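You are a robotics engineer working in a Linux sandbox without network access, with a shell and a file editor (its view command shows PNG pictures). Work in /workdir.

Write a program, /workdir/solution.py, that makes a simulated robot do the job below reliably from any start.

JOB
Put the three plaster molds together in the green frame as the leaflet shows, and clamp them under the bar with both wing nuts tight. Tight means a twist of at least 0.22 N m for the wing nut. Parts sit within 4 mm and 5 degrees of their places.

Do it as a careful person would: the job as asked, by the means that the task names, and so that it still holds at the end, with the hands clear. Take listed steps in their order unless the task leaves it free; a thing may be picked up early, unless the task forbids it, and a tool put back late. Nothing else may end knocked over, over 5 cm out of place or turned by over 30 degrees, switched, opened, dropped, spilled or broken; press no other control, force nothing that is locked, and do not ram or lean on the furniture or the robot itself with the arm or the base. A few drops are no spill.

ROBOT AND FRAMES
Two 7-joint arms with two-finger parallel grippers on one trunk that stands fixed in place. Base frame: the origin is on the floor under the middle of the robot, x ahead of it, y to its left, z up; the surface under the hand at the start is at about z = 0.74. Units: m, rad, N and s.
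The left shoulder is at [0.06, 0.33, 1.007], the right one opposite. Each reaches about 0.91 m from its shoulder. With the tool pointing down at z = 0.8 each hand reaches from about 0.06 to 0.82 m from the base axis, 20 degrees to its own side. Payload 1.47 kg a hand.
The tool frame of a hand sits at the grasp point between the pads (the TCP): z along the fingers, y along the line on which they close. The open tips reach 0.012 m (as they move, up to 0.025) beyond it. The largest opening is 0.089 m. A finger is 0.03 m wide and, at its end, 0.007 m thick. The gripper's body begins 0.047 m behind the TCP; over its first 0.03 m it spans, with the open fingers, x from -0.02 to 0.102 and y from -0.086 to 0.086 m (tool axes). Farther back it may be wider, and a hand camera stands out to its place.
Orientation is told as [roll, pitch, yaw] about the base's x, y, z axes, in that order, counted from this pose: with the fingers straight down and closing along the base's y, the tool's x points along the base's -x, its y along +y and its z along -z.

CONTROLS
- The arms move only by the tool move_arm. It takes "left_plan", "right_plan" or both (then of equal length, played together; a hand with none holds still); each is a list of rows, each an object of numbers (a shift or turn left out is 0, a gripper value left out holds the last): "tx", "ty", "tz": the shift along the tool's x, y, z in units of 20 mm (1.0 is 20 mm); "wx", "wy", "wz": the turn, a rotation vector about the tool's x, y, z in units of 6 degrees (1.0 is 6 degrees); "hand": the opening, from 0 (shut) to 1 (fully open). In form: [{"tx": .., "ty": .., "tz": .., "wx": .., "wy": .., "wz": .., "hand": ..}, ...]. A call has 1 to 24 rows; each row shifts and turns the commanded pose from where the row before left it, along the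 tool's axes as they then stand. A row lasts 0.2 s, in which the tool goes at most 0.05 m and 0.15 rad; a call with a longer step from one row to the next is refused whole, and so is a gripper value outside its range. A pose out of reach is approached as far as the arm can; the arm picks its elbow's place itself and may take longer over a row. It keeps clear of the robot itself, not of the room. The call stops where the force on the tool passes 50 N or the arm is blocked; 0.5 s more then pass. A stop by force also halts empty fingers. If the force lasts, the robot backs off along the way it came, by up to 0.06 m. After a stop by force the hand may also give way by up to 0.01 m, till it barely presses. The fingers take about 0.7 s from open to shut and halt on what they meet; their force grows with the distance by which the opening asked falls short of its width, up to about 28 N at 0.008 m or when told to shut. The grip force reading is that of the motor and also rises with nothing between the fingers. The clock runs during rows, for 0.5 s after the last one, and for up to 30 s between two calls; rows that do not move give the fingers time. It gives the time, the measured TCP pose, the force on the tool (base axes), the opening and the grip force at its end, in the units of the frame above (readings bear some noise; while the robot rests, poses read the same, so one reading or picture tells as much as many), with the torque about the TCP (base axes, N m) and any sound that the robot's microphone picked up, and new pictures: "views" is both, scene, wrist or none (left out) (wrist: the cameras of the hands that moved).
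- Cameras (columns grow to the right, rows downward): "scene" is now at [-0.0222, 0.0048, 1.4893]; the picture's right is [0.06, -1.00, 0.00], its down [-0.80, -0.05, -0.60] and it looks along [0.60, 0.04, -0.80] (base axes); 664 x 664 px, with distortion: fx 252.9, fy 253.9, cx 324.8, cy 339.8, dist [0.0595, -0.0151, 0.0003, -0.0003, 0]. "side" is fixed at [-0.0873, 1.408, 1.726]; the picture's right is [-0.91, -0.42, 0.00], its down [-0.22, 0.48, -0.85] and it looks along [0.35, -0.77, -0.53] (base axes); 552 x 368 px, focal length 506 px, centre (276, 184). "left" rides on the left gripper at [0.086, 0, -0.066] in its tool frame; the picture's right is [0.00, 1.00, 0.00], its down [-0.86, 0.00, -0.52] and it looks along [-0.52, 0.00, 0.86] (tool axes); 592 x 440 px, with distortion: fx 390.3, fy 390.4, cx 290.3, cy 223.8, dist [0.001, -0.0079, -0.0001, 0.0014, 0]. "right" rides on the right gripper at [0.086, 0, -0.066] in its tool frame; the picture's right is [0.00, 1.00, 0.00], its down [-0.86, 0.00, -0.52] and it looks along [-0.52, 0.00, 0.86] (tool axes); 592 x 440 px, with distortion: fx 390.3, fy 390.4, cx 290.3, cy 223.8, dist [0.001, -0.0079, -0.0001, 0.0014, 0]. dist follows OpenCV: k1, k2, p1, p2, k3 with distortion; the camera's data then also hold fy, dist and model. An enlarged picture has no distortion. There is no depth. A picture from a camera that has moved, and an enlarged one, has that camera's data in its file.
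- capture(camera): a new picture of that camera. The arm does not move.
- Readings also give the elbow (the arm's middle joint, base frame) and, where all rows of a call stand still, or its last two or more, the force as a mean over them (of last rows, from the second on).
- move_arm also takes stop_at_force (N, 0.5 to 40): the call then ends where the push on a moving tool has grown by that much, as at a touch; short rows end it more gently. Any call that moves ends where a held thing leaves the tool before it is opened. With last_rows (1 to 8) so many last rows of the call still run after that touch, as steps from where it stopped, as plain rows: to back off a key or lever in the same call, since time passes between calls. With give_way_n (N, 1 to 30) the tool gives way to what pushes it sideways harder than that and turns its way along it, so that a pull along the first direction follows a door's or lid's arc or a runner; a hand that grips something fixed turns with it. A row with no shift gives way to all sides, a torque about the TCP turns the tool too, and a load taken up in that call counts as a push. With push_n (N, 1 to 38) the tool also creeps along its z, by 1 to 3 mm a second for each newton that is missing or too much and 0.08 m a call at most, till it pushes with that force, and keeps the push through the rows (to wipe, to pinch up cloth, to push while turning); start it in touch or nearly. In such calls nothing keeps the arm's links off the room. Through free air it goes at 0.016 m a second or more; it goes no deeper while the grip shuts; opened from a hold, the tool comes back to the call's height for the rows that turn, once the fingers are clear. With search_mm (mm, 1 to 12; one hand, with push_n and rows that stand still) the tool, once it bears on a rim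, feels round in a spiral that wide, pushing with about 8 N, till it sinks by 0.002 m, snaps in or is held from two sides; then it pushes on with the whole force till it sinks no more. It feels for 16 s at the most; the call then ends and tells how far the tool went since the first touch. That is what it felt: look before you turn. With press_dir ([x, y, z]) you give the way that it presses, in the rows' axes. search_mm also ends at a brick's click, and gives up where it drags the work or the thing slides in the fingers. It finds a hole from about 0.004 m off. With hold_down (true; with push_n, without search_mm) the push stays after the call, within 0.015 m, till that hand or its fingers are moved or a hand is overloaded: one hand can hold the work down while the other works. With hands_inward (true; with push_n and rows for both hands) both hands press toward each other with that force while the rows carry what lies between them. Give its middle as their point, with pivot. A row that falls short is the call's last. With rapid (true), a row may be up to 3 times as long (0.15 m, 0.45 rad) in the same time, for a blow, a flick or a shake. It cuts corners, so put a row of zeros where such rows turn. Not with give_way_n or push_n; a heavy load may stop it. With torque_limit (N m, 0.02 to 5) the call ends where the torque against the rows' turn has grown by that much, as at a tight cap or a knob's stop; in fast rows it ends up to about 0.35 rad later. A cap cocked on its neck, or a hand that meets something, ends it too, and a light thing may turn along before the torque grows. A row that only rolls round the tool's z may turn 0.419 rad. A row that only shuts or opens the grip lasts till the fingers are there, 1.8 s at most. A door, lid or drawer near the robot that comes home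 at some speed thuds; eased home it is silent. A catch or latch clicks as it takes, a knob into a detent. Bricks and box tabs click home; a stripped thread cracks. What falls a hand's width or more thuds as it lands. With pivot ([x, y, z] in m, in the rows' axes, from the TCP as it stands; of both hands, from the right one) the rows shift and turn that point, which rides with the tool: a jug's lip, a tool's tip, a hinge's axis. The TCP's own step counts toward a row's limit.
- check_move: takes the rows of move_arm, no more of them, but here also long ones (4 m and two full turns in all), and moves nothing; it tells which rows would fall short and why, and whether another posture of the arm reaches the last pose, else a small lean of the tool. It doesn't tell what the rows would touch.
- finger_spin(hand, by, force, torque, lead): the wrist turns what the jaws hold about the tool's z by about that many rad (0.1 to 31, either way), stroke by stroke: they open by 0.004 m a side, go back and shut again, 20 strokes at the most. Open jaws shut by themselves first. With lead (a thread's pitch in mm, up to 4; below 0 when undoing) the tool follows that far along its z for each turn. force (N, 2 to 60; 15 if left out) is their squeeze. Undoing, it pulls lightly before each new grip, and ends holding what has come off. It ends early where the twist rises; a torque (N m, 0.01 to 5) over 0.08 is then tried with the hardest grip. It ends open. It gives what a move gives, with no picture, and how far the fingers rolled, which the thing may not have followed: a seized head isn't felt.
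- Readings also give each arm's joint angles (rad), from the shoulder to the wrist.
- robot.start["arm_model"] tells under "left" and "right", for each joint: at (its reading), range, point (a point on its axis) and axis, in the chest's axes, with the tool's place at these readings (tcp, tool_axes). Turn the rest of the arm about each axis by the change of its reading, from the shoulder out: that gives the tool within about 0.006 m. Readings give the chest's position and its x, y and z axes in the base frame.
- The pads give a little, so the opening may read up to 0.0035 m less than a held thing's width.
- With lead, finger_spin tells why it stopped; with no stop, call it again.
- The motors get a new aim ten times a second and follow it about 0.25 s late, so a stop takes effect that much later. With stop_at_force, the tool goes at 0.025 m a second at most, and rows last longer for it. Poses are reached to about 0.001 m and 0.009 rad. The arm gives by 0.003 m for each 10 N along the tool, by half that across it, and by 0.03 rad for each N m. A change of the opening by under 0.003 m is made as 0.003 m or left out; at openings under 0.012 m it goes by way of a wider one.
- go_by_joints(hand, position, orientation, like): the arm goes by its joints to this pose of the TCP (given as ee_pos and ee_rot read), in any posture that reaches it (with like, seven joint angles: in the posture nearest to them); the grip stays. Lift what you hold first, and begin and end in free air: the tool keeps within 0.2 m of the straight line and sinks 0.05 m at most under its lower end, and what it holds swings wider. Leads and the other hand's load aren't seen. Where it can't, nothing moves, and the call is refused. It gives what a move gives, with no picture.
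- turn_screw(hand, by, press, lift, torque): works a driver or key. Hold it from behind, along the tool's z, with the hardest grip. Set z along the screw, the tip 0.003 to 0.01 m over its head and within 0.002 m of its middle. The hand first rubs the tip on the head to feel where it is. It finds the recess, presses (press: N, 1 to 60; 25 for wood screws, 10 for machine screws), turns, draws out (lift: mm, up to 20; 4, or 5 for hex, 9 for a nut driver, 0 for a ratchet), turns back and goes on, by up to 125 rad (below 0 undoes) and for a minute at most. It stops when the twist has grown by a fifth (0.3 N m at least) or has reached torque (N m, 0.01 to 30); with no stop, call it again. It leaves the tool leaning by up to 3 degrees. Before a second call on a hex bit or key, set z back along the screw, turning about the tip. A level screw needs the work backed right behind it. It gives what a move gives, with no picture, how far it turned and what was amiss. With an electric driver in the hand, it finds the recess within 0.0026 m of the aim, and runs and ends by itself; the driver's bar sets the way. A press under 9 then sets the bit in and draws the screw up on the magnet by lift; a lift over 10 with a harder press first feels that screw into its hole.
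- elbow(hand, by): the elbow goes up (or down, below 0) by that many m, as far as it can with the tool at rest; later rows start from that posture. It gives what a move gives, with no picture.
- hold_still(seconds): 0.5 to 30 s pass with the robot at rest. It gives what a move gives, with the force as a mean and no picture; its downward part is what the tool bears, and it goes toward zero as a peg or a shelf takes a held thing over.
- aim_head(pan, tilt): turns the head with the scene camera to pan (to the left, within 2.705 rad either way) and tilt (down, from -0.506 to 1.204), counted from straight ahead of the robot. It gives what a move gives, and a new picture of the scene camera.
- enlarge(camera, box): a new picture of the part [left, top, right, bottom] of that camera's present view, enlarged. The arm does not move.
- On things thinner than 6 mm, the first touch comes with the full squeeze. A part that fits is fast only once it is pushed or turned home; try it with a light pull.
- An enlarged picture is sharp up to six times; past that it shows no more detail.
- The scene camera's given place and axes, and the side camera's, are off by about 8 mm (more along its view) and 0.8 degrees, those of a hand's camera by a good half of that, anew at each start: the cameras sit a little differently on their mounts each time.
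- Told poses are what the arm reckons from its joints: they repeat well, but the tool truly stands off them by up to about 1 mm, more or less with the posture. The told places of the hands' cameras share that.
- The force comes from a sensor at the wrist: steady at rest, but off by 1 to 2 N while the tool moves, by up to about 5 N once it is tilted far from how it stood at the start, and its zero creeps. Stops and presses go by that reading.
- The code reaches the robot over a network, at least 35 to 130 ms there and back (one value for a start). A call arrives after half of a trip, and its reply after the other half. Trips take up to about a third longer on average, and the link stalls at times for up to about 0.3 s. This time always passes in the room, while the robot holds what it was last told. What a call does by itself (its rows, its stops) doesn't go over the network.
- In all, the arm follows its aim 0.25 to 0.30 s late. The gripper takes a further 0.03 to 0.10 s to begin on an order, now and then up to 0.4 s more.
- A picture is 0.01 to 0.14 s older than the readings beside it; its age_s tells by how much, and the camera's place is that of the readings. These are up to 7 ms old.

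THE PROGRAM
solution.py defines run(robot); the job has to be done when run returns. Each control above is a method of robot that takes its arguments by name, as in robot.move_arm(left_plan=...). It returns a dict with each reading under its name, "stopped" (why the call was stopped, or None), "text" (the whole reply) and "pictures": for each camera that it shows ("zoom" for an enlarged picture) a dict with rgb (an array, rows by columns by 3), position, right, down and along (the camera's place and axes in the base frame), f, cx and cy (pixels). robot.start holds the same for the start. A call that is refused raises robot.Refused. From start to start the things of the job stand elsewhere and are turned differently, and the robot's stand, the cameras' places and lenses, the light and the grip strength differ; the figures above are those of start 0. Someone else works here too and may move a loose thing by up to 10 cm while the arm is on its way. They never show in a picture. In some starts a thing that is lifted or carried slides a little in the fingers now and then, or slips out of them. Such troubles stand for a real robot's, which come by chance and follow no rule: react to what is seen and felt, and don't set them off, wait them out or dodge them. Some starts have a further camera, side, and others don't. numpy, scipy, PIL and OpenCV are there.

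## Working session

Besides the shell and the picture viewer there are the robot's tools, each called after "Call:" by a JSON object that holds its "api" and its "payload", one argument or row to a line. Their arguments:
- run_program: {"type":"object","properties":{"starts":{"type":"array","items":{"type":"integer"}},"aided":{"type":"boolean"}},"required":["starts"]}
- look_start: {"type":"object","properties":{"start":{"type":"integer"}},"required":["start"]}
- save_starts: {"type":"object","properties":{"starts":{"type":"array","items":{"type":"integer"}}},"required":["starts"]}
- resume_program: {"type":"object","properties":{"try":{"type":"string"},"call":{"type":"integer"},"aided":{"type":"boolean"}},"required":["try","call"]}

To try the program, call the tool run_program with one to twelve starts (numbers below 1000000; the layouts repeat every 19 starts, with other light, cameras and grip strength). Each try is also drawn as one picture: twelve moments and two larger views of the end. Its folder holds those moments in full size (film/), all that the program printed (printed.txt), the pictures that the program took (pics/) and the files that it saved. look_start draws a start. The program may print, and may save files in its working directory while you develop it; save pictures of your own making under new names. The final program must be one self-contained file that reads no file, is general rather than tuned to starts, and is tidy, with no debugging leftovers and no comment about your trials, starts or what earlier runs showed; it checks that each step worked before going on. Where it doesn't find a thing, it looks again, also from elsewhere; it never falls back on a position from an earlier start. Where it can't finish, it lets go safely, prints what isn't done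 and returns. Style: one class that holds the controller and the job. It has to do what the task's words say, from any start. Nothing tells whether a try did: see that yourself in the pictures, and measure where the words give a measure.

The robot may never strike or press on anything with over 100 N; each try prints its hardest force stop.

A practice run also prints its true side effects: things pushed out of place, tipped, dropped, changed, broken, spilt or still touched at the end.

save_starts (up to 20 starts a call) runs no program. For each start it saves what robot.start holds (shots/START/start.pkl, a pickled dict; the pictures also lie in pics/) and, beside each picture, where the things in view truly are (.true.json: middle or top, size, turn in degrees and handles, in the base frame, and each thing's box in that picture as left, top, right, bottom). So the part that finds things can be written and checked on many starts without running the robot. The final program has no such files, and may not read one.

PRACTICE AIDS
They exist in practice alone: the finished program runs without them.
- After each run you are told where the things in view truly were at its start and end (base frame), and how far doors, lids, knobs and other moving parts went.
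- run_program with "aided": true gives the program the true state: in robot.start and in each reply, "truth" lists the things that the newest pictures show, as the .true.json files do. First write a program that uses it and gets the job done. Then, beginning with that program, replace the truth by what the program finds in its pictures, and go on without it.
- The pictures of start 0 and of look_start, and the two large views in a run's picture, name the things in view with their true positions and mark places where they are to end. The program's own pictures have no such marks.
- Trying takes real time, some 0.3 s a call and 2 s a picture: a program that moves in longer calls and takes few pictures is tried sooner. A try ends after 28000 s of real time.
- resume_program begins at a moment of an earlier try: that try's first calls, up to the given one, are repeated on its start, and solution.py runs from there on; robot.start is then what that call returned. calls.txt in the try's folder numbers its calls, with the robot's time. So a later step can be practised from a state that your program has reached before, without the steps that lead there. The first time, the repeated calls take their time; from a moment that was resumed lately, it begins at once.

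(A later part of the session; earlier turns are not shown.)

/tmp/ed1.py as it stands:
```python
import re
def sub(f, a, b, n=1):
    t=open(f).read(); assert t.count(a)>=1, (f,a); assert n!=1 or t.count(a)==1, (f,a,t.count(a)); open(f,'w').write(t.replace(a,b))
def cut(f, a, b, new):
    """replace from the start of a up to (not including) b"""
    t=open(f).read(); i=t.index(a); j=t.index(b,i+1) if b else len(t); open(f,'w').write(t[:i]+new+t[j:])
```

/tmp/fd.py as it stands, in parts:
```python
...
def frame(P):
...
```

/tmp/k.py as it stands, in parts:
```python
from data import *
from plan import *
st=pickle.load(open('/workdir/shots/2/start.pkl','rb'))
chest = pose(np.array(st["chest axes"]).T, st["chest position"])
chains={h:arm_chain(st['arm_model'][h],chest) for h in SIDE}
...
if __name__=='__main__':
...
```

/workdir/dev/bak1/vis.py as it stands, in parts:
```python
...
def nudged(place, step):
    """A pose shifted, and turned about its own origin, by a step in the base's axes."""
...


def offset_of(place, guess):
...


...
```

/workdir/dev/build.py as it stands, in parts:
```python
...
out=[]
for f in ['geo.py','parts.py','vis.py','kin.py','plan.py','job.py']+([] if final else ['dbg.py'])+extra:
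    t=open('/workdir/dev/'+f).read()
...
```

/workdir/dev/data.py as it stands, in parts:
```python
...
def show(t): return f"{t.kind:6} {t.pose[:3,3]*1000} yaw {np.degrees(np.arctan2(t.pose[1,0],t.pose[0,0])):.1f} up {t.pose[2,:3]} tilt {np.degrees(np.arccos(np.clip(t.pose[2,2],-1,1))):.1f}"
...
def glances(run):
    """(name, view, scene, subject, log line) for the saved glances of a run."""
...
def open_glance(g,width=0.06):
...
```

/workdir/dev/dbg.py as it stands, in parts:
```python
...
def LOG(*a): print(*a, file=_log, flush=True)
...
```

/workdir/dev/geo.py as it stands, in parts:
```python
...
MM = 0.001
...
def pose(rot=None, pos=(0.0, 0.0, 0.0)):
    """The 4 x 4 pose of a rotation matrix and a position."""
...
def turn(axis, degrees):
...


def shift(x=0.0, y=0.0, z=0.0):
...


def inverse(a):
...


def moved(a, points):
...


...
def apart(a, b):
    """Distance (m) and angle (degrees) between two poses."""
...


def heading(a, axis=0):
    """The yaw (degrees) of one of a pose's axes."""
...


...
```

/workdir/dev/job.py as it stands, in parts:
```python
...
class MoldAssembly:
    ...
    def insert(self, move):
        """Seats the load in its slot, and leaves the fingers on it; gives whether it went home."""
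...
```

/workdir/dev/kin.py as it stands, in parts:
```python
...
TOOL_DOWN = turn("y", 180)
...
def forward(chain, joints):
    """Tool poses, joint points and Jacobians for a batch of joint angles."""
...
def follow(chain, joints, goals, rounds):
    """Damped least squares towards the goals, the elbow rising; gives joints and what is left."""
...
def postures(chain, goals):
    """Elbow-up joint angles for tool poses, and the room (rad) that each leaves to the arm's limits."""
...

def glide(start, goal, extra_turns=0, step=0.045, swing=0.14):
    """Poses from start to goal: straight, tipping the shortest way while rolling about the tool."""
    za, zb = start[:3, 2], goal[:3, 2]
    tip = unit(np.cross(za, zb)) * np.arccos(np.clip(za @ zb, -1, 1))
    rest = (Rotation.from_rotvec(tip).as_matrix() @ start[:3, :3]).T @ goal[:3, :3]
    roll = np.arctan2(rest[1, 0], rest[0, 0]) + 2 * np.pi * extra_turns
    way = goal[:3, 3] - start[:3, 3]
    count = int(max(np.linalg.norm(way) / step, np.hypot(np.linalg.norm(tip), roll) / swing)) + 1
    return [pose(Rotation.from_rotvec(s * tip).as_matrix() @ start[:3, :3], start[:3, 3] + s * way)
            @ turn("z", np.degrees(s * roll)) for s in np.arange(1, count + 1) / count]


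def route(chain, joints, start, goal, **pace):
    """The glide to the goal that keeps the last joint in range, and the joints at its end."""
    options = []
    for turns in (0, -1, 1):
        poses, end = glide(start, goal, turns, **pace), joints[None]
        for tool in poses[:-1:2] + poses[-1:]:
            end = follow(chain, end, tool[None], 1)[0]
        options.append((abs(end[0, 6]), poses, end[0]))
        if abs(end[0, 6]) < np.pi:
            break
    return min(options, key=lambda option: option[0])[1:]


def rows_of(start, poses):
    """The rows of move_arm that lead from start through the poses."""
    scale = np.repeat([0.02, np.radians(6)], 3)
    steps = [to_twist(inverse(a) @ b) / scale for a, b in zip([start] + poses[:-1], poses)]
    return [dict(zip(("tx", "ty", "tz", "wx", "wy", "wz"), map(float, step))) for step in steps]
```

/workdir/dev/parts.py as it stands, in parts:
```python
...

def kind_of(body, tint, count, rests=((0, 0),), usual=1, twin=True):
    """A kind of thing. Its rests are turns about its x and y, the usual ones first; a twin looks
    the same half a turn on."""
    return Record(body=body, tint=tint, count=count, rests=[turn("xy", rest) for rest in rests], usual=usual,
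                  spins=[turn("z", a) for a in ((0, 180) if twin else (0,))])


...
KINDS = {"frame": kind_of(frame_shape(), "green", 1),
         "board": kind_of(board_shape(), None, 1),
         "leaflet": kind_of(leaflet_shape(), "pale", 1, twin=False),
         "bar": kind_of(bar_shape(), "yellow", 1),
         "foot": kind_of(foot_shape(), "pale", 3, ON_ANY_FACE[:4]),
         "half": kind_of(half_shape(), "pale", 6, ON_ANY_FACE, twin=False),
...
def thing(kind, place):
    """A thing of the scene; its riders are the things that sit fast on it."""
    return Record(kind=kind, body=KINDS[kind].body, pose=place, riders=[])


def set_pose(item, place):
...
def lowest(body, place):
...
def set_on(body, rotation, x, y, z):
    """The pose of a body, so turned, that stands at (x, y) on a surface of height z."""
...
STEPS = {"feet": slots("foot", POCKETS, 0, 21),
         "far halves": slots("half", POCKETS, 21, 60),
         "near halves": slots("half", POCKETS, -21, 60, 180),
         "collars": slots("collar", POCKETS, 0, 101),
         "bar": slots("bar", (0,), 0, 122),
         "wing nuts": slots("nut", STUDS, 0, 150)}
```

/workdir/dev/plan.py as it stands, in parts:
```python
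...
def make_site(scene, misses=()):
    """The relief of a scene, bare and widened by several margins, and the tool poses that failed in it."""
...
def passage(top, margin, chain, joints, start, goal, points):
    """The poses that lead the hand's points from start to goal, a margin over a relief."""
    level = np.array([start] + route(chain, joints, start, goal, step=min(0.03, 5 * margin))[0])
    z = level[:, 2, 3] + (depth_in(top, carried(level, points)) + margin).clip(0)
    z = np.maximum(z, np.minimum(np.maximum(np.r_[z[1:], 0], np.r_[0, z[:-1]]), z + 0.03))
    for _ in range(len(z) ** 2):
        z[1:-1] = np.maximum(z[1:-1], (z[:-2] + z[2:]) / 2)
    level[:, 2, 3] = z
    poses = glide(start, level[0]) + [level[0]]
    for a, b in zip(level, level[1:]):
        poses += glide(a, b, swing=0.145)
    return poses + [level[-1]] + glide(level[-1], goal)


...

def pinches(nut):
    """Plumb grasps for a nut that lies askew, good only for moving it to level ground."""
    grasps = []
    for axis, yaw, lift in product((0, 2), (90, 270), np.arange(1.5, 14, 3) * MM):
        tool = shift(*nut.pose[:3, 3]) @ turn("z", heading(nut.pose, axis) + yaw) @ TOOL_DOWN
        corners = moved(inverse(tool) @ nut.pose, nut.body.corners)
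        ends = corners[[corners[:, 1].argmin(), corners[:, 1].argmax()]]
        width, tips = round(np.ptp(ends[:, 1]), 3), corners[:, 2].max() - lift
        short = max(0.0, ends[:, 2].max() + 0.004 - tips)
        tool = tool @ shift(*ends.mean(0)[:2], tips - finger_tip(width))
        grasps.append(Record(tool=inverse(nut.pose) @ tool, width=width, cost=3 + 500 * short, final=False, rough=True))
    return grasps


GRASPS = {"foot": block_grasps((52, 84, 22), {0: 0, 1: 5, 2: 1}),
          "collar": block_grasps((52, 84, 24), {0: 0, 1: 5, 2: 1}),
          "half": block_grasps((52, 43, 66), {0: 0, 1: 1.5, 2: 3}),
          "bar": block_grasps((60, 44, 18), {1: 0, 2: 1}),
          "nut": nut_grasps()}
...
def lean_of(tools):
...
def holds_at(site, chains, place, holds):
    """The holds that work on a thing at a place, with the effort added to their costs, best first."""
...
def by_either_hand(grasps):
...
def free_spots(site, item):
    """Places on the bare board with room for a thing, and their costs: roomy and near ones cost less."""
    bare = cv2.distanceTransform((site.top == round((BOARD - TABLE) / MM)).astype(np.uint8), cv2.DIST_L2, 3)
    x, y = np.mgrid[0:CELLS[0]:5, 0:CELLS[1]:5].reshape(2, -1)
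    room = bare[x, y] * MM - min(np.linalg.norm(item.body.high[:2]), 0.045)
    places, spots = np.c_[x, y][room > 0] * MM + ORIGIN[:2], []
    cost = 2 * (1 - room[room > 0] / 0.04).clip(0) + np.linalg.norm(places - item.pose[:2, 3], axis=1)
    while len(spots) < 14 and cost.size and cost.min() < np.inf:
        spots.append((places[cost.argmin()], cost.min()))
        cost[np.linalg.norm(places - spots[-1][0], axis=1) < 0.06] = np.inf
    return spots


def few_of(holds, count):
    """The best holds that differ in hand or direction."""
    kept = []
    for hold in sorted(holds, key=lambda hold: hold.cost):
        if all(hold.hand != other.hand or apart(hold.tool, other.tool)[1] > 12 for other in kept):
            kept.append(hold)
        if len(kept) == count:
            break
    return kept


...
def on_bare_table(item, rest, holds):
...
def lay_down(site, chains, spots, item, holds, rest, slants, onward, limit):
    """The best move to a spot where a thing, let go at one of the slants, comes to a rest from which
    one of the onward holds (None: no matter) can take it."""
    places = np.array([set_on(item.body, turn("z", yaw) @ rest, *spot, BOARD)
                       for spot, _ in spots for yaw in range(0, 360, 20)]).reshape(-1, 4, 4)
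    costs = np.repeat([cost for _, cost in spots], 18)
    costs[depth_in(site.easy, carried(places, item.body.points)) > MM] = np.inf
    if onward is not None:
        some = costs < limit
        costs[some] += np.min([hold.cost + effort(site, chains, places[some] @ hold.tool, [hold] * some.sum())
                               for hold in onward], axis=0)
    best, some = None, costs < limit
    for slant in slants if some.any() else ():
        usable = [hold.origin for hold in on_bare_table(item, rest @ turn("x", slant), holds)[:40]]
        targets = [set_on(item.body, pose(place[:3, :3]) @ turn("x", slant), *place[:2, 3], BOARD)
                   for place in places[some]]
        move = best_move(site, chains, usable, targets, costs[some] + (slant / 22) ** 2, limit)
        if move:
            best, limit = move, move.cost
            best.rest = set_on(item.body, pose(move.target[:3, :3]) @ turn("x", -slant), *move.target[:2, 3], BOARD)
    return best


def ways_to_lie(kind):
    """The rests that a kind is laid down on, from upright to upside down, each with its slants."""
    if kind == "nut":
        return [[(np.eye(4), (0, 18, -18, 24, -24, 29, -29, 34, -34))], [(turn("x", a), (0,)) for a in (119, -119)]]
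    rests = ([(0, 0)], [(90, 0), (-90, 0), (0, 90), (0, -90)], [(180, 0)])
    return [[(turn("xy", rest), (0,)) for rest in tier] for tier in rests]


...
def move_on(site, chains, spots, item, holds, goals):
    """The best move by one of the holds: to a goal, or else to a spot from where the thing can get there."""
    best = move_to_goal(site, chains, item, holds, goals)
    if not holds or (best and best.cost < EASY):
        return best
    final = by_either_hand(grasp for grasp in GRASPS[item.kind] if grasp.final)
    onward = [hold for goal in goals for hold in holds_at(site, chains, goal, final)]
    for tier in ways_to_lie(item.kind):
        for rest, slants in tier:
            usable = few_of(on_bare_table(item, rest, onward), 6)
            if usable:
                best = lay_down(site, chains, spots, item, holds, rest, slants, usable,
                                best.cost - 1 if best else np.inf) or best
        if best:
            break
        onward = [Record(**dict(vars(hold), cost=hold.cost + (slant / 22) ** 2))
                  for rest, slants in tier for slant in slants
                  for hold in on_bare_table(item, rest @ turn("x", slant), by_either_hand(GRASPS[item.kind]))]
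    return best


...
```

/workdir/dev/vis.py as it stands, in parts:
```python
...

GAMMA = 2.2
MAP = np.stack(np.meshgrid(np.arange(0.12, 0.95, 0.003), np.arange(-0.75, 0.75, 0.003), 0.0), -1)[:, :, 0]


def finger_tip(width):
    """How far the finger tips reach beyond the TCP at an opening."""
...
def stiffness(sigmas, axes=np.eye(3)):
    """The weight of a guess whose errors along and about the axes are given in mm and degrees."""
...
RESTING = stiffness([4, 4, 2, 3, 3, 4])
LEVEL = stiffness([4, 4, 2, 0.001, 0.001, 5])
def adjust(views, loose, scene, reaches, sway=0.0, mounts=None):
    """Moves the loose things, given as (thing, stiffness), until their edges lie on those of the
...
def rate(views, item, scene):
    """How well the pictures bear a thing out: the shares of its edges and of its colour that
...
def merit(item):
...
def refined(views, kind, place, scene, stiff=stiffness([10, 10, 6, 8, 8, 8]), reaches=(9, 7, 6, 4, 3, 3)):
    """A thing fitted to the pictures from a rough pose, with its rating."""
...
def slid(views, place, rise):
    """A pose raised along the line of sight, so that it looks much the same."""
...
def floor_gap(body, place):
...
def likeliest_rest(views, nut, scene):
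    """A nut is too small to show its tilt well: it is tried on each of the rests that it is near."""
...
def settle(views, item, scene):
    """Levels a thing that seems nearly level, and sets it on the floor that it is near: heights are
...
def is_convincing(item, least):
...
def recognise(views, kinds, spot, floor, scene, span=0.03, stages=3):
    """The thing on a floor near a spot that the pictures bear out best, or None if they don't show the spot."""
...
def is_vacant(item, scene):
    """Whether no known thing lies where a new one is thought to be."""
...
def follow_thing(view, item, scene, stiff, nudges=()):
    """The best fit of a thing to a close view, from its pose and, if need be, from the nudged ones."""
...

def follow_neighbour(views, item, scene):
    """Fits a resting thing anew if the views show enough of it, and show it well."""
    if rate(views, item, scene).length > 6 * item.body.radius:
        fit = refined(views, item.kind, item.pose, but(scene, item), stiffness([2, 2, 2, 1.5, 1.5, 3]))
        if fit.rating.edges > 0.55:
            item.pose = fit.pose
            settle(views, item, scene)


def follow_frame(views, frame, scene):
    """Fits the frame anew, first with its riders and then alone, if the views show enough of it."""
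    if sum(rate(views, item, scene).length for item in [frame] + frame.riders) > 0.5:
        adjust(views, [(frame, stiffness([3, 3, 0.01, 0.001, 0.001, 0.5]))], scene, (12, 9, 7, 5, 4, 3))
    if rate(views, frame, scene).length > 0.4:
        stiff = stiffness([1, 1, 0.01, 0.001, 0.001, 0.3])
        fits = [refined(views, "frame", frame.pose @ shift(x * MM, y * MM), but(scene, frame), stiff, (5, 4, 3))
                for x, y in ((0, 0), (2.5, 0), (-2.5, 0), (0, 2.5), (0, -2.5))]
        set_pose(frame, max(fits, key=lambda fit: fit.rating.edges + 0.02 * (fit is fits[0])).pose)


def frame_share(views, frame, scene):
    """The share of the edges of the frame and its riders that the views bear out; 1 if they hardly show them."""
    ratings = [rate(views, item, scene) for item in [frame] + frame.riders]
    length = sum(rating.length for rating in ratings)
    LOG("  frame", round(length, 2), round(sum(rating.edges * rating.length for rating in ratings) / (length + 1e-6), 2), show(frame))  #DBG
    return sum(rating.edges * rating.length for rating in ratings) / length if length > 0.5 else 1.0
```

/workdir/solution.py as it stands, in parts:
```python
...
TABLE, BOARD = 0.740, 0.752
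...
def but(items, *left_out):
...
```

View /tmp/m2.png

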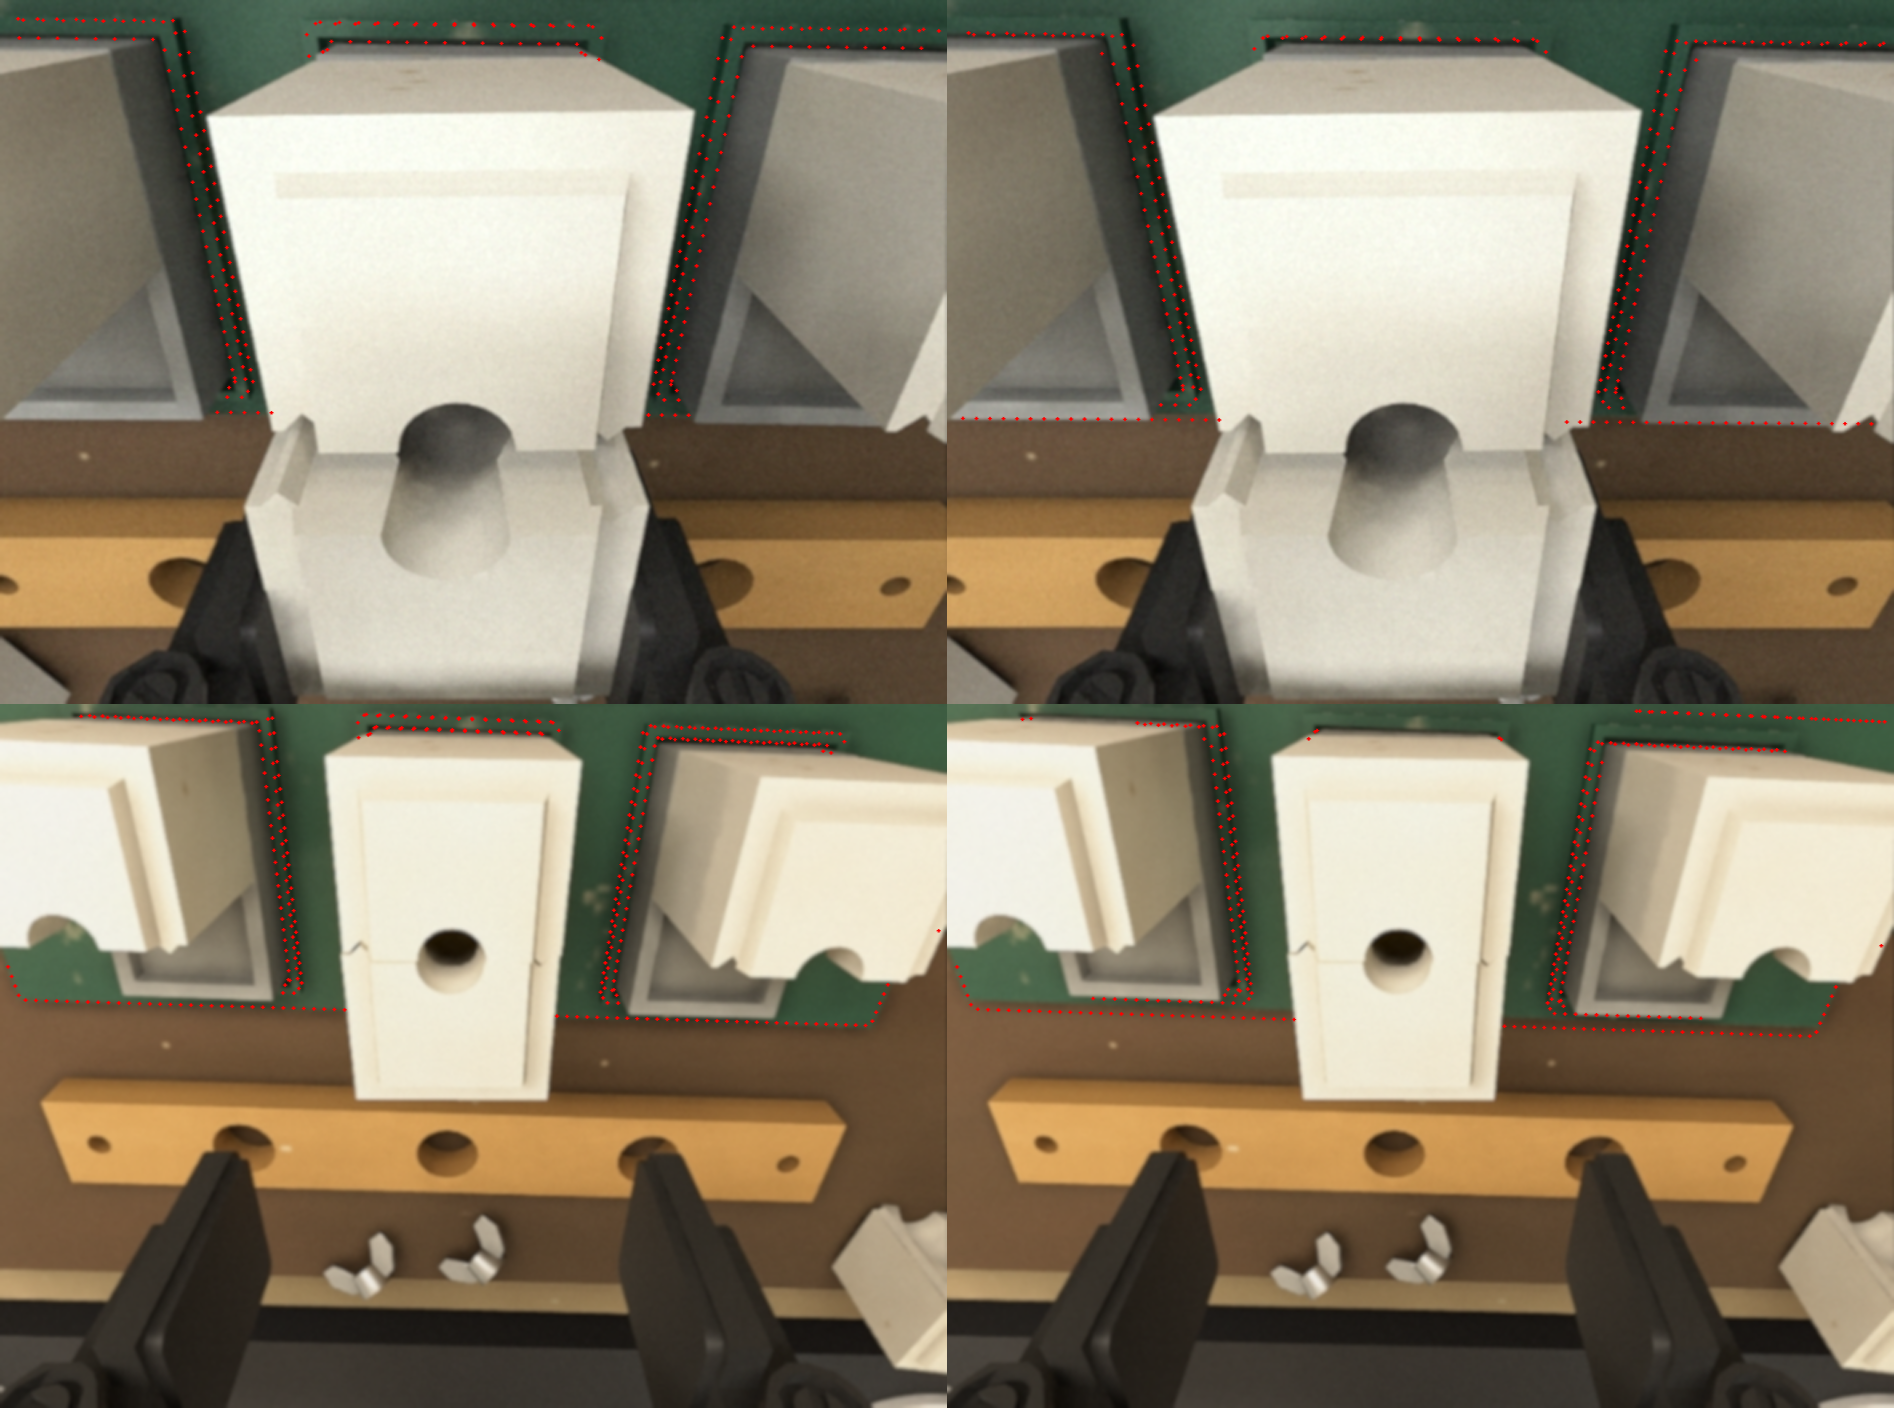

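```bash
cd /workdir/dev; cat > /tmp/c.py <<'EOF'
from data import *
for run,fp,off in (('015_start2',(.46,.05),{'l':(0,.7),'r':(0,.5)}),('015_start3',(.46,0.0),{'l':(1,1.6),'r':(0,0)})):
    G=glances('/workdir/runs/'+run); out=[]
    for n,g in list(G.items())[:80]:
        v,sc,it=open_glance(g,0.052 if 'held' in g.line else 0.066); frame=sc[0]
        loc=moved(inverse(frame.pose),it.pose[:3,3])
        d=np.linalg.norm((np.abs(loc[:2])-(0.168,0.056)).clip(0))
        T=shift(*fp,BOARD)@turn('z',-90)@shift(*np.array(off[v.hand[0]])*MM)
        frame.pose=T; frame.riders=[]
        r=rate([v],frame,sc)
        if r.length<0.4 or d>0.1: continue
        stiff = stiffness([1, 1, 0.01, 0.001, 0.001, 0.3])
        fits = [refined([v], "frame", frame.pose @ shift(x * MM, y * MM), but(sc, frame), stiff, (5, 4, 3)) for x, y in ((0, 0), (2.5, 0), (-2.5, 0), (0, 2.5), (0, -2.5))]
        o=[f for f in fits[1:] if apart(f.pose,fits[0].pose)[0]>0.0015]
        out.append('%s %.1f %.2f'%(n,1000*apart(T,fits[0].pose)[0],max([merit(f) for f in o],default=0)/merit(fits[0])))
    print(' | '.join(out))
EOF
./py /tmp/c.py
```

```text
g002 0.1 0.91 | g003 0.1 0.88 | g005 0.0 0.45 | g006 0.4 0.74 | g007 0.2 0.59 | g009 0.3 0.51 | g013 0.3 0.96 | g017 0.3 0.77 | g018 0.6 0.80 | g019 0.5 0.76 | g020 0.4 0.82 | g021 0.2 0.76 | g022 0.3 0.78 | g026 0.3 2.29 | g027 0.8 0.86 | g028 0.1 1.03 | g029 0.5 0.62 | g030 0.1 0.88 | g031 0.1 0.86 | g032 0.3 0.68 | g033 0.4 0.55 | g034 0.5 0.53 | g035 0.2 0.83 | g036 0.4 0.75 | g038 0.2 0.78 | g039 0.3 0.73 | g040 0.2 0.74 | g041 0.4 0.73 | g042 0.3 0.74 | g043 0.2 0.77 | g044 0.3 0.75 | g046 0.3 0.65 | g047 0.3 0.78 | g048 0.0 0.87 | g049 0.4 0.76 | g050 0.2 0.59 | g051 0.2 0.78 | g052 0.3 0.61 | g054 0.1 0.95 | g055 0.3 1.38 | g056 0.2 0.89 | g057 0.2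 0.73 | g058 0.5 0.79 | g059 0.2 0.86 | g060 0.4 0.61 | g062 0.2 0.53 | g063 0.2 0.43 | g065 0.2 0.60 | g066 0.3 0.60 | g067 0.2 0.70 | g068 0.2 0.64 | g069 0.2 0.57 | g071 0.2 0.44 | g072 0.4 0.62 | g074 0.4 0.87 | g075 0.1 1.11 | g077 0.1 0.63 | g078 0.3 0.38 | g079 0.7 0.66
g002 0.2 0.84 | g003 0.1 0.86 | g005 0.2 0.58 | g006 0.3 0.71 | g007 0.0 0.67 | g009 0.4 0.54 | g010 0.2 0.54 | g011 0.3 0.68 | g012 0.5 0.70 | g013 0.1 0.73 | g014 1.1 0.71 | g015 0.3 0.81 | g016 0.6 0.71 | g017 0.3 0.51 | g018 0.4 0.76 | g019 0.3 0.77 | g020 0.3 0.74 | g021 0.1 0.74 | g023 0.5 0.90 | g024 0.1 0.71 | g025 0.4 0.44 | g026 0.6 0.50 | g027 0.1 0.53 | g028 0.5 0.49 | g029 0.4 0.50 | g030 0.6 0.46 | g031 0.5 0.49 | g032 0.5 0.49 | g036 0.1 1.51 | g037 0.3 1.44 | g038 0.1 0.86 | g039 0.1 0.75 | g040 0.2 0.85 | g042 0.4 0.54 | g043 0.3 0.77 | g044 0.3 1.00 | g046 1.3 0.61 | g047 1.1 0.87 | g048 0.8 0.52 | g049 0.3 0.87 | g050 0.1 0.86 | g051 0.4 0.86 | g053 0.5 0.56 | g054 0.3 0.58 | g056 0.2 0.81 | g057 0.1 0.71 | g058 0.4 0.68 | g059 0.1 0.76 | g060 0.4 0.79 | g061 0.2 0.66 | g063 0.4 0.79 | g064 0.6 0.58 | g065 0.6 0.86
```

```bash
cd /workdir/dev; cat > /tmp/e.py <<'EOF'
exec(open('/tmp/ed1.py').read())
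cut('vis.py','def follow_frame(',None,'''def frame_share(views, frame, scene):
    """The share of the edges of the frame and its riders that the views bear out; 1 if they hardly show them."""
    ratings = [rate(views, item, scene) for item in [frame] + frame.riders]
    length = sum(rating.length for rating in ratings)
    return sum(rating.edges * rating.length for rating in ratings) / length if length > 0.5 else 1.0


def follow_frame(views, frame, scene):
    """Fits the frame and its riders anew, far only if that is clearly better; gives their share."""
    if frame_share(views, frame, scene) < 1:
        adjust(views, [(frame, stiffness([1, 1, 0.01, 0.001, 0.001, 0.25]))], scene, (5, 4, 3))
    near, share = frame.pose, frame_share(views, frame, scene)
    if share < 0.65:
        adjust(views, [(frame, stiffness([3, 3, 0.01, 0.001, 0.001, 0.5]))], scene, (12, 9, 7, 5, 4, 3))
        if frame_share(views, frame, scene) < max(share + 0.08, 0.52):
            set_pose(frame, near)
    LOG("  frame", round(share, 2), round(frame_share(views, frame, scene), 2), show(frame))  #DBG
    return frame_share(views, frame, scene)
''')
EOF
python /tmp/e.py; cat > /tmp/c.py <<'EOF'
from data import *
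rng=np.random.default_rng(1)
for run,fp,off in (('015_start2',(.46,.05),{'l':(0,.7),'r':(0,.5)}),('015_start3',(.46,0.0),{'l':(1,1.6),'r':(0,0)})):
  G=glances('/workdir/runs/'+run); out={0:[],1.2:[],3:[],6:[]}
  for n,g in list(G.items())[:80]:
    v,sc,it=open_glance(g,0.052 if 'held' in g.line else 0.066); frame=sc[0]
    loc=moved(inverse(frame.pose),it.pose[:3,3])
    d=np.linalg.norm((np.abs(loc[:2])-(0.168,0.056)).clip(0))
    if d>0.1: continue
    T=shift(*fp,BOARD)@turn('z',-90)@shift(*np.array(off[v.hand[0]])*MM)
    frame.pose=T
    frame.riders=[t for t in but(sc,it) if t.kind in('foot','half','collar','bar') and (np.abs(moved(inverse(frame.pose),t.pose[:3,3])[:2])<(0.12,0.03)).all()]
    for t in frame.riders: follow_neighbour([v],t,sc)
    if frame_share([v],frame,sc)==1: continue
    keep=[t.pose for t in sc]
    for e in out:
        for t,p in zip(sc,keep): t.pose=p
        a=rng.uniform(0,6.28); set_pose(frame,shift(e*MM*np.cos(a),e*MM*np.sin(a))@T)
        s=follow_frame([v],frame,sc)
        c=loc*(1,0,0); c[0]=np.clip(c[0],-.15,.15)
        out[e].append((np.linalg.norm(moved(frame.pose,c)-moved(T,c))*1000,s))
  for e,r in out.items():
    r=np.array(r); print(run,e,len(r),'err',np.percentile(r[:,0],[50,80,90,97,100]).round(1),'share',np.percentile(r[:,1],[0,5,20,50]).round(2),'undetected',((r[:,0]>2)&(r[:,1]>0.4)).sum())
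EOF
./py /tmp/c.py
```

```text
015_start2 0 59 err [0.1 0.2 0.3 0.4 0.8] share [0.42 0.57 0.63 0.69] undetected 0
015_start2 1.2 59 err [0.4 0.6 1.  1.  1.1] share [0.2  0.51 0.61 0.66] undetected 0
015_start2 3 59 err [0.2 0.5 0.9 2.9 3. ] share [0.31 0.53 0.62 0.7 ] undetected 1
015_start2 6 59 err [0.3 5.9 6.  6.1 6.2] share [0.2  0.25 0.33 0.64] undetected 7
015_start3 0 54 err [0.1 0.2 0.3 0.8 1.3] share [0.52 0.6  0.63 0.69] undetected 0
015_start3 1.2 54 err [0.3 0.6 0.7 1.2 1.5] share [0.56 0.58 0.63 0.68] undetected 0
015_start3 3 54 err [0.2 0.4 0.8 2.2 3.4] share [0.31 0.58 0.63 0.7 ] undetected 1
015_start3 6 54 err [0.3 5.5 5.9 6.  6.1] share [0.21 0.24 0.36 0.67] undetected 2
```

```bash
cd /workdir/dev; cat > /tmp/e.py <<'EOF'
exec(open('/tmp/ed1.py').read())
# ---- kin
sub('kin.py','def glide(start, goal, extra_turns=0, step=0.045, swing=0.14):','def glide(start, goal, step=0.045, swing=0.14):')
sub('kin.py','    roll = np.arctan2(rest[1, 0], rest[0, 0]) + 2 * np.pi * extra_turns\n    way = goal[:3, 3] - start[:3, 3]\n','    roll, way = np.arctan2(rest[1, 0], rest[0, 0]), goal[:3, 3] - start[:3, 3]\n')
cut('kin.py','def route(','def rows_of','''def route(chain, joints, start, goal, step):
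    """Poses from start to goal as the arm passes them when its joints turn evenly, the elbow up."""
    first, (last, room) = follow(chain, joints[None], start[None], 8)[0], postures(chain, goal[None])

    def way(count):
        tools = forward(chain, np.linspace(first[0], last[0], count + 1))[0]
        errors = np.linspace(offset_of(start, tools[0]), offset_of(goal, tools[-1]), count + 1)
        return [nudged(tool, error) for tool, error in zip(tools, errors)]

    if room[0] < -0.5:
        return [start] + glide(start, goal, step)
    marks = way(8)
    longest = (np.array([apart(a, b) for a, b in zip(marks, marks[1:])]) / (step, 7.8)).max()
    return way(int(8 * longest) + 1)


def elbow_sag(chain, joints):
    """How much higher the elbow could be with the tool at rest."""
    tools, points, _ = forward(chain, joints[None])
    return forward(chain, follow(chain, joints[None], tools, 12)[0])[1][0, 3, 2] - points[0, 3, 2]


''')
# ---- parts
sub('parts.py','''def kind_of(body, tint, count, rests=((0, 0),), usual=1, twin=True):
    """A kind of thing. Its rests are turns about its x and y, the usual ones first; a twin looks
    the same half a turn on."""
    return Record(body=body, tint=tint, count=count, rests=[turn("xy", rest) for rest in rests], usual=usual,
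                  spins=[turn("z", a) for a in ((0, 180) if twin else (0,))])''',
'''def kind_of(body, tint, count, rests=((0, 0),), usual=1, twin=True):
    """A kind of thing. Its rests are turns about its x and y, the usual ones first; a twin looks
    the same half a turn on."""
    return Record(body=body, tint=tint, count=count, rests=[turn("xy", rest) for rest in rests], usual=usual,
                  spins=[turn("z", a) for a in ((0, 180) if twin else (0,))])''')
sub('parts.py','''    """A thing of the scene; its riders are the things that sit fast on it."""
    return Record(kind=kind, body=KINDS[kind].body, pose=place, riders=[])''',
'''    """A thing of the scene, with the slot that it fills and the riders that sit fast on it."""
    return Record(kind=kind, body=KINDS[kind].body, pose=place, slot=None, riders=[])''')
# ---- vis
cut('vis.py','def follow_neighbour(','def frame_share','''def follow_held(view, item, scene, tool, width, play):
    """The fit of a thing in the fingers, where it may slide and swing, and wobble by some degrees."""
    tips = tool @ shift(z=finger_tip(width) - 0.008)
    slips = [tips @ slip @ inverse(tips) for slip in (shift(z=0.008), turn("y", 14), turn("y", -14))]
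    fit = follow_thing(view, item, scene, stiffness([5, 1, 5, play, 8, play], tool[:3, :3]), slips)
    rise, swell = fit.pose[2, 3] - item.pose[2, 3], SWELL[item.kind] * MM
    fit.dz = rise  #DBG
    fit.pose = slid([view], fit.pose, -rise if -1.5 * MM < rise - swell < 2 * MM else -swell)
    return fit


def follow_resting(view, item, scene):
    """The fit of a thing at rest; a nut may have tipped over."""
    fit, others = follow_thing(view, item, scene, RESTING), but(scene, item)
    if item.kind == "nut":
        fit = refined([view], "nut", likeliest_rest([view], fit, others), others, LEVEL, (3,))
        floor = lowest(item.body, item.pose) + floor_gap(item.body, item.pose)
        if fit.rating.edges < 0.6:
            other = recognise([view], ["nut"], item.pose[:3, 3], max(floor, BOARD), others, 0.02)
            fit = other if other and is_convincing(other, fit.rating.edges) and is_vacant(other, others) else fit
    z = fit.pose[2, 3]  #DBG
    settle([view], fit, others)
    fit.dz = z - fit.pose[2, 3]  #DBG
    return fit


def follow_neighbour(view, item, scene):
    """Fits a resting thing anew if the view shows it well; gives whether it may still be there."""
    if rate([view], item, scene).length < 6 * item.body.radius:
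        return True
    fit = refined([view], item.kind, item.pose, but(scene, item), stiffness([2, 2, 2, 1.5, 1.5, 3]))
    if fit.rating.edges > 0.55:
        item.pose = fit.pose
        settle([view], item, scene)
    if fit.rating.edges < 0.45: LOG("  neighbour", show(fit))  #DBG
    return fit.rating.edges > 0.33


''')
sub('vis.py','GAMMA = 2.2\n','GAMMA = 2.2\nSWELL = {"foot": 1.0, "half": 1.8, "collar": 0.5, "bar": 1.3, "nut": 0.7}  # mm that a held part seems too high\n')
# ---- plan
sub('plan.py','level = np.array([start] + route(chain, joints, start, goal, step=min(0.03, 5 * margin))[0])','level = np.array(route(chain, joints, start, goal, min(0.03, 5 * margin)))')
cut('plan.py','def pinches(','GRASPS = ','''def bearing(item):
    """The pose that a thing's grasps go by: a nut that has rolled on to one wing is taken as if level."""
    roll = (np.degrees(np.arctan2(*item.pose[2, :2])) + 90) % 180 - 90
    rolled = item.kind == "nut" and abs(item.pose[2, 2]) < 0.5 and abs(roll) < 16
    return item.pose @ turn("z", -roll) if rolled else item.pose


def pinches(nut):
    """Plumb grasps for a nut that lies askew, good only for moving it to level ground."""
    grasps = []
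    for axis, yaw, lift in product((0, 2), (90, 270), np.arange(1.5, 14, 3) * MM):
        tool = shift(*nut.pose[:3, 3]) @ turn("z", heading(nut.pose, axis) + yaw) @ TOOL_DOWN
        corners = moved(inverse(tool) @ nut.pose, nut.body.corners)
        ends = corners[[corners[:, 1].argmin(), corners[:, 1].argmax()]]
        width, tips = round(np.ptp(ends[:, 1]), 3), corners[:, 2].max() - lift
        tool = tool @ shift(*ends.mean(0)[:2], tips - finger_tip(width))
        if lift < 2 * MM or tips > ends[:, 2].max() + 0.002:
            grasps.append(Record(tool=inverse(bearing(nut)) @ tool, width=width, cost=4 + axis + 200 * lift,
                                 final=False, rough=True))
    return grasps


''')
sub('plan.py','while len(spots) < 14 and','while len(spots) < 30 and')
cut('plan.py','def few_of(','BARE = ','''def few_of(holds, count, degrees):
    """The best holds that differ in hand, or by so much in direction."""
    kept = []
    for hold in sorted(holds, key=lambda hold: hold.cost):
        if all(hold.hand != other.hand or apart(hold.tool, other.tool)[1] > degrees for other in kept):
            kept.append(hold)
        if len(kept) == count:
            break
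    return kept


''')
sub('plan.py','''        usable = [hold.origin for hold in on_bare_table(item, rest @ turn("x", slant), holds)[:40]]''',
'''        usable = [hold.origin for hold in few_of(on_bare_table(item, rest @ turn("x", slant), holds), 20, 3)]''')
sub('plan.py','''            best.rest = set_on(item.body, pose(move.target[:3, :3]) @ turn("x", -slant), *move.target[:2, 3], BOARD)
''','''            best.rest = set_on(item.body, pose(move.target[:3, :3]) @ turn("x", -slant), *move.target[:2, 3], BOARD)
            best.by = lambda hold: lay_down(site, chains, spots, item, [hold], rest, slants, onward, np.inf)
''')
sub('plan.py','''    one of the onward holds (None: no matter) can take it."""''','''    one of the onward holds (None: no matter) can take it. Its by() plans it anew for another hold."""''')
sub('plan.py','for a in (119, -119)]]','for a in (97.5, -97.5)]]')
sub('plan.py','usable = few_of(on_bare_table(item, rest, onward), 6)','usable = few_of(on_bare_table(item, rest, onward), 6, 12)')
EOF
python /tmp/e.py; cat > /tmp/c.py <<'EOF'
import sys; sys.path.insert(0,'/tmp')
from k import *
base=[t for t in scene if t.kind!='nut']; frame=scene[0]
goals=[frame.pose@s@turn('z',a) for s in STEPS['wing nuts'][1] for a in range(0,360,90)]
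rng=np.random.default_rng(0)
for k in range(14):
    rest=[(119,0),(97.5,11.5)][k%2]
    it=thing('nut',set_on(KINDS['nut'].body,turn('z',rng.uniform(0,360))@turn('xy',rest),rng.uniform(.27,.36),rng.uniform(-.2,.25),BOARD))
    print('nut',it.pose[:2,3],rest,round(heading(it.pose,2)))
    for step in range(3):
        t0=time.time(); site=make_site(base)
        holds=holds_at(site,chains,bearing(it),by_either_hand(GRASPS['nut']+pinches(it)))
        m=move_on(site,chains,free_spots(site,it),it,holds,goals)
        if not m: print('   none',len(holds)); break
        print('   %.1fs'%(time.time()-t0),m.hold.hand,'final' if m.final else 'park','rough'*m.hold.rough,'cost %.1f'%m.cost,'lean',round(lean_of(bearing(it)@m.hold.tool)),round(lean_of(m.target@m.hold.tool)),'tilt',round(np.degrees(np.arccos(m.target[2,2]))),m.target[:2,3])
        if m.final or m.rest[2,2]>0.9: break
        it.pose=m.rest
EOF
./py /tmp/c.py
```

```text
nut [ 0.29 -0.18] (119, 0) 139
   1.8s left park  cost 9.4 lean 54 31 tilt 34 [ 0.3  -0.18]
nut [0.34 0.21] (97.5, 11.5) -86
   2.3s right park  cost 5.3 lean 12 61 tilt 24 [0.34 0.21]
nut [0.34 0.04] (119, 0) 128
   1.0s right park  cost 8.5 lean 54 31 tilt 34 [0.34 0.04]
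nut [ 0.34 -0.2 ] (97.5, 11.5) -115
   1.2s left park  cost 5.0 lean 7 66 tilt 24 [ 0.41 -0.2 ]
nut [0.27 0.13] (119, 0) -141
   1.2s right park  cost 9.5 lean 54 31 tilt 34 [0.3  0.13]
nut [0.35 0.04] (97.5, 11.5) -28
   4.8s right park  cost 6.5 lean 3 2 tilt 98 [0.34 0.04]
   1.4s left park  cost 5.2 lean 8 66 tilt 24 [ 0.49 -0.19]
nut [ 0.31 -0.19] (119, 0) 18
   5.2s left park  cost 8.1 lean 1 23 tilt 98 [ 0.31 -0.19]
   1.5s left park  cost 5.0 lean 52 27 tilt 18 [ 0.31 -0.19]
nut [0.33 0.09] (97.5, 11.5) -47
   5.9s right park  cost 6.5 lean 2 3 tilt 98 [0.33 0.09]
   1.4s left park  cost 5.2 lean 8 66 tilt 24 [ 0.44 -0.19]
nut [0.3  0.25] (119, 0) 132
   5.1s left park  cost 9.9 lean 1 23 tilt 98 [0.3  0.19]
   1.5s right park  cost 5.2 lean 12 61 tilt 24 [0.3  0.19]
nut [0.33 0.09] (97.5, 11.5) -98
   1.3s left park  cost 5.3 lean 7 66 tilt 24 [ 0.47 -0.19]
nut [ 0.31 -0.14] (119, 0) 158
   1.2s left park  cost 8.8 lean 54 31 tilt 34 [ 0.3  -0.14]
nut [ 0.32 -0.06] (97.5, 11.5) 168
   2.2s left park  cost 5.3 lean 2 66 tilt 29 [ 0.48 -0.19]
nut [0.35 0.22] (119, 0) 85
   6.1s left park  cost 9.0 lean 1 23 tilt 98 [0.34 0.16]
   2.4s right park  cost 5.4 lean 12 61 tilt 24 [0.34 0.16]
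nut [ 0.32 -0.06] (97.5, 11.5) 37
   5.4s left park  cost 6.5 lean 2 3 tilt 98 [ 0.32 -0.06]
   1.5s left park  cost 5.1 lean 8 66 tilt 24 [ 0.47 -0.19]
```

```bash
cd /workdir; grep -n -B3 -A1 "off [0-9][0-9]\|blocked" runs/015_start*/log.txt runs/014*/log.txt | grep -v "frame\|saved\|regrip" | cut -c1-230 | head -70; grep -o "row [0-9]* would[^\"]*\|fell short[^\"]\{0,200\}" -r runs/015_start*/calls.txt | head; head -c 600 runs/015_start2/calls.txt
```

```text
runs/015_start2/log.txt-478-  misfit [0.6 0.  0.3]
runs/015_start2/log.txt-479-MOVE nut [233.9, -103.2, 759.1] yaw -39.7 tilt 128.2 left park 7.6 w 0.046  lean 32 66 to [ 0.42  -0.195  0.767] t 969.6
runs/015_start2/log.txt:480:  off 41.7 8.68
runs/015_start2/log.txt:481:  off 41.8 8.55
runs/015_start2/log.txt-482-LOOK FOR [ 0.234 -0.103  0.759] [] t 992.2
--
runs/015_start2/log.txt-726-  glance  nut [334.9, 186.6, 759.2] yaw -101.7 tilt 118.0 e0.59 c0.78 l0.23 moved [-0.1  1.6  0.1  0.6  0.9 -1.7] dz -0.5
runs/015_start2/log.txt-728-MOVE nut [334.9, 186.6, 759.2] yaw -101.7 tilt 118.0 right park 7.6 w 0.046  lean 53 31 to [0.335 0.185 0.767] t 1581.8
runs/015_start2/log.txt:729:  off 31.7 21.79
runs/015_start2/log.txt:730:  off 31.6 21.08
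runs/015_start2/log.txt-731-LOOK FOR [0.335 0.187 0.759] [] t 1598.3
runs/015_start2/log.txt:732:  stop stopped in row 24 (right hand): the arm was blocked (forearm on something outside) [ 0.5 -0.6  0.4] [0.13 0.09 0.  ]
--
runs/015_start2/log.txt-803-  stop stopped in row 9 (right hand): force [ 0.5 -1.3  1. ] [0.16 0.1  0.18]
runs/015_start2/log.txt-804-  floor at -0.0 1.5
runs/015_start2/log.txt-805-  width 0.0456 0.046 [ 1.4  0.2 -1. ]
runs/015_start2/log.txt:806:  off 26.8 0.27
runs/015_start2/log.txt:807:  off 29.0 0.18
runs/015_start2/log.txt-808-  aside [0.335 0.19  0.767]
--
runs/015_start2/log.txt-857-  misfit [1.3 0.9 0. ]
runs/015_start2/log.txt-858-MOVE nut [235.8, -101.6, 754.4] yaw -41.3 tilt 134.1 left park 5.6 w 0.03 rough lean 0 0 to [ 0.305 -0.22   0.766] t 1965.3
runs/015_start2/log.txt:859:  stop stopped in row 16 (right hand): the arm was blocked (forearm on something outside) [ 0.8 -1.8  0.1] [0.28 0.1  0.  ]
--
runs/015_start2/log.txt-912-  glance  nut [485.6, -209.8, 759.2] yaw -79.4 tilt 119.3 e0.79 c0.88 l0.27 moved [ 0.6  0.2 -0.  -0.1 -0.3  0.6] dz 0.4
runs/015_start2/log.txt-914-MOVE nut [485.6, -209.8, 759.2] yaw -79.4 tilt 119.3 left park 7.6 w 0.046  lean 54 31 to [ 0.485 -0.21   0.767] t 2135.1
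runs/015_start2/log.txt:915:  stop stopped in row 15 (right hand): the arm was blocked (forearm on something outside) [ 0.5 -1.6  0.2] [0.25 0.06 0.01]
--
runs/015_start3/log.txt-465-  glance  nut [314.7, -209.6, 759.3] yaw -79.7 tilt 117.7 e0.48 c0.65 l0.24 moved [ 4.7  0.4  0.1 -0.8  1.2  0.3] dz 1.1
runs/015_start3/log.txt-467-MOVE nut [314.7, -209.6, 759.3] yaw -79.7 tilt 117.7 left park 7.6 w 0.046  lean 53 31 to [ 0.315 -0.21   0.767] t 1021.4
runs/015_start3/log.txt:468:  off 86.3 171.95
runs/015_start3/log.txt:469:  off 94.8 148.14
runs/015_start3/log.txt-470-LOOK FOR [ 0.315 -0.21   0.759] [] t 1033.7
--
runs/015_start3/log.txt-505-  glance  nut [316.9, 165.6, 759.4] yaw -120.0 tilt 115.9 e0.65 c0.81 l0.22 moved [1.9 0.6 0.2 1.1 2.9 0. ] dz -0.6
runs/015_start3/log.txt-507-MOVE nut [316.9, 165.6, 759.4] yaw -120.0 tilt 115.9 right park 7.4 w 0.046  lean 51 31 to [0.315 0.165 0.767] t 1132.6
runs/015_start3/log.txt:508:  off 44.9 76.6
runs/015_start3/log.txt:509:  off 44.8 76.58
runs/015_start3/log.txt-510-LOOK FOR [0.317 0.166 0.759] [] t 1147.6
--
runs/015_start3/log.txt-783-  glance  nut [340.9, 174.5, 759.2] yaw -97.7 tilt 119.4 e0.66 c0.64 l0.21 moved [ 0.9 -0.5 -0.  -0.1 -0.4  2.3] dz -1.3
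runs/015_start3/log.txt-785-MOVE nut [340.9, 174.5, 759.2] yaw -97.7 tilt 119.4 right park 7.6 w 0.046  lean 54 31 to [0.34  0.175 0.767] t 1831.3
runs/015_start3/log.txt:786:  off 45.3 71.34
runs/015_start3/log.txt:787:  off 53.6 63.68
runs/015_start3/log.txt-788-LOOK FOR [0.341 0.174 0.759] [] t 1846.5
--
runs/015_start3/log.txt-854-  depths [-8.3, -8.3, -8.3]
runs/015_start3/log.txt-855-  width 0.0039 0.0033 [ 0.7 -0.4  0. ]
runs/015_start3/log.txt:856:  off 14.6 0.96
runs/015_start3/log.txt-857-  stop stopped in row 3 (left hand): the held thing left the tool [-0.3 -0.5  1.6] [ 0.05 -0.07 -0.01]
1 1.3 s move_arm
2 6.9 s move_arm
3 8.3 s move_arm
4 9.8 s move_arm
5 15.3 s move_arm
6 16.8 s move_arm
7 17.9 s aim_head
8 18.9 s move_arm
9 24.3 s move_arm
10 24.4 s capture
11 29.1 s move_arm
12 29.2 s capture
13 33.3 s move_arm
14 33.4 s capture
15 37.0 s move_arm
16 37.1 s capture
17 41.2 s move_arm
18 41.3 s capture
19 44.4 s move_arm
20 44.5 s capture
21 45.4 s move_arm
22 49.6 s move_arm
23 55.1 s move_arm
24 56.1 s move_arm
25 56.2 s capture
26 61.0 s move_arm
27 61.1 s capture
28 65.2 s move_arm
29 65.3 s capture
30 68.9 s move_arm
31 69.0 s capture
32 73.1 s move_arm
33 73.2 s captu
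```

```bash
cd /workdir; ls shots/2/pics runs/015_start2/film; python - <<'EOF'
from PIL import Image
import glob
fs=sorted(glob.glob('/workdir/runs/015_start2/film/*'))
print([Image.open(f).size for f in fs])
EOF
```

```text
runs/015_start2/film:
00_0s.png
01_55s.png
02_138s.png
03_223s.png
04_354s.png
05_553s.png
06_848s.png
07_1045s.png
08_1286s.png
09_1589s.png
10_1960s.png
11_2295s.png

shots/2/pics:
000_left.json
000_left.png
000_left.true.json
000_right.json
000_right.png
000_right.true.json
000_scene.json
000_scene.png
000_scene.true.json
000_side.json
000_side.png
000_side.true.json
[(640, 400), (640, 400), (640, 400), (640, 400), (640, 400), (640, 400), (640, 400), (640, 400), (640, 400), (640, 400), (640, 400), (640, 400)]
```

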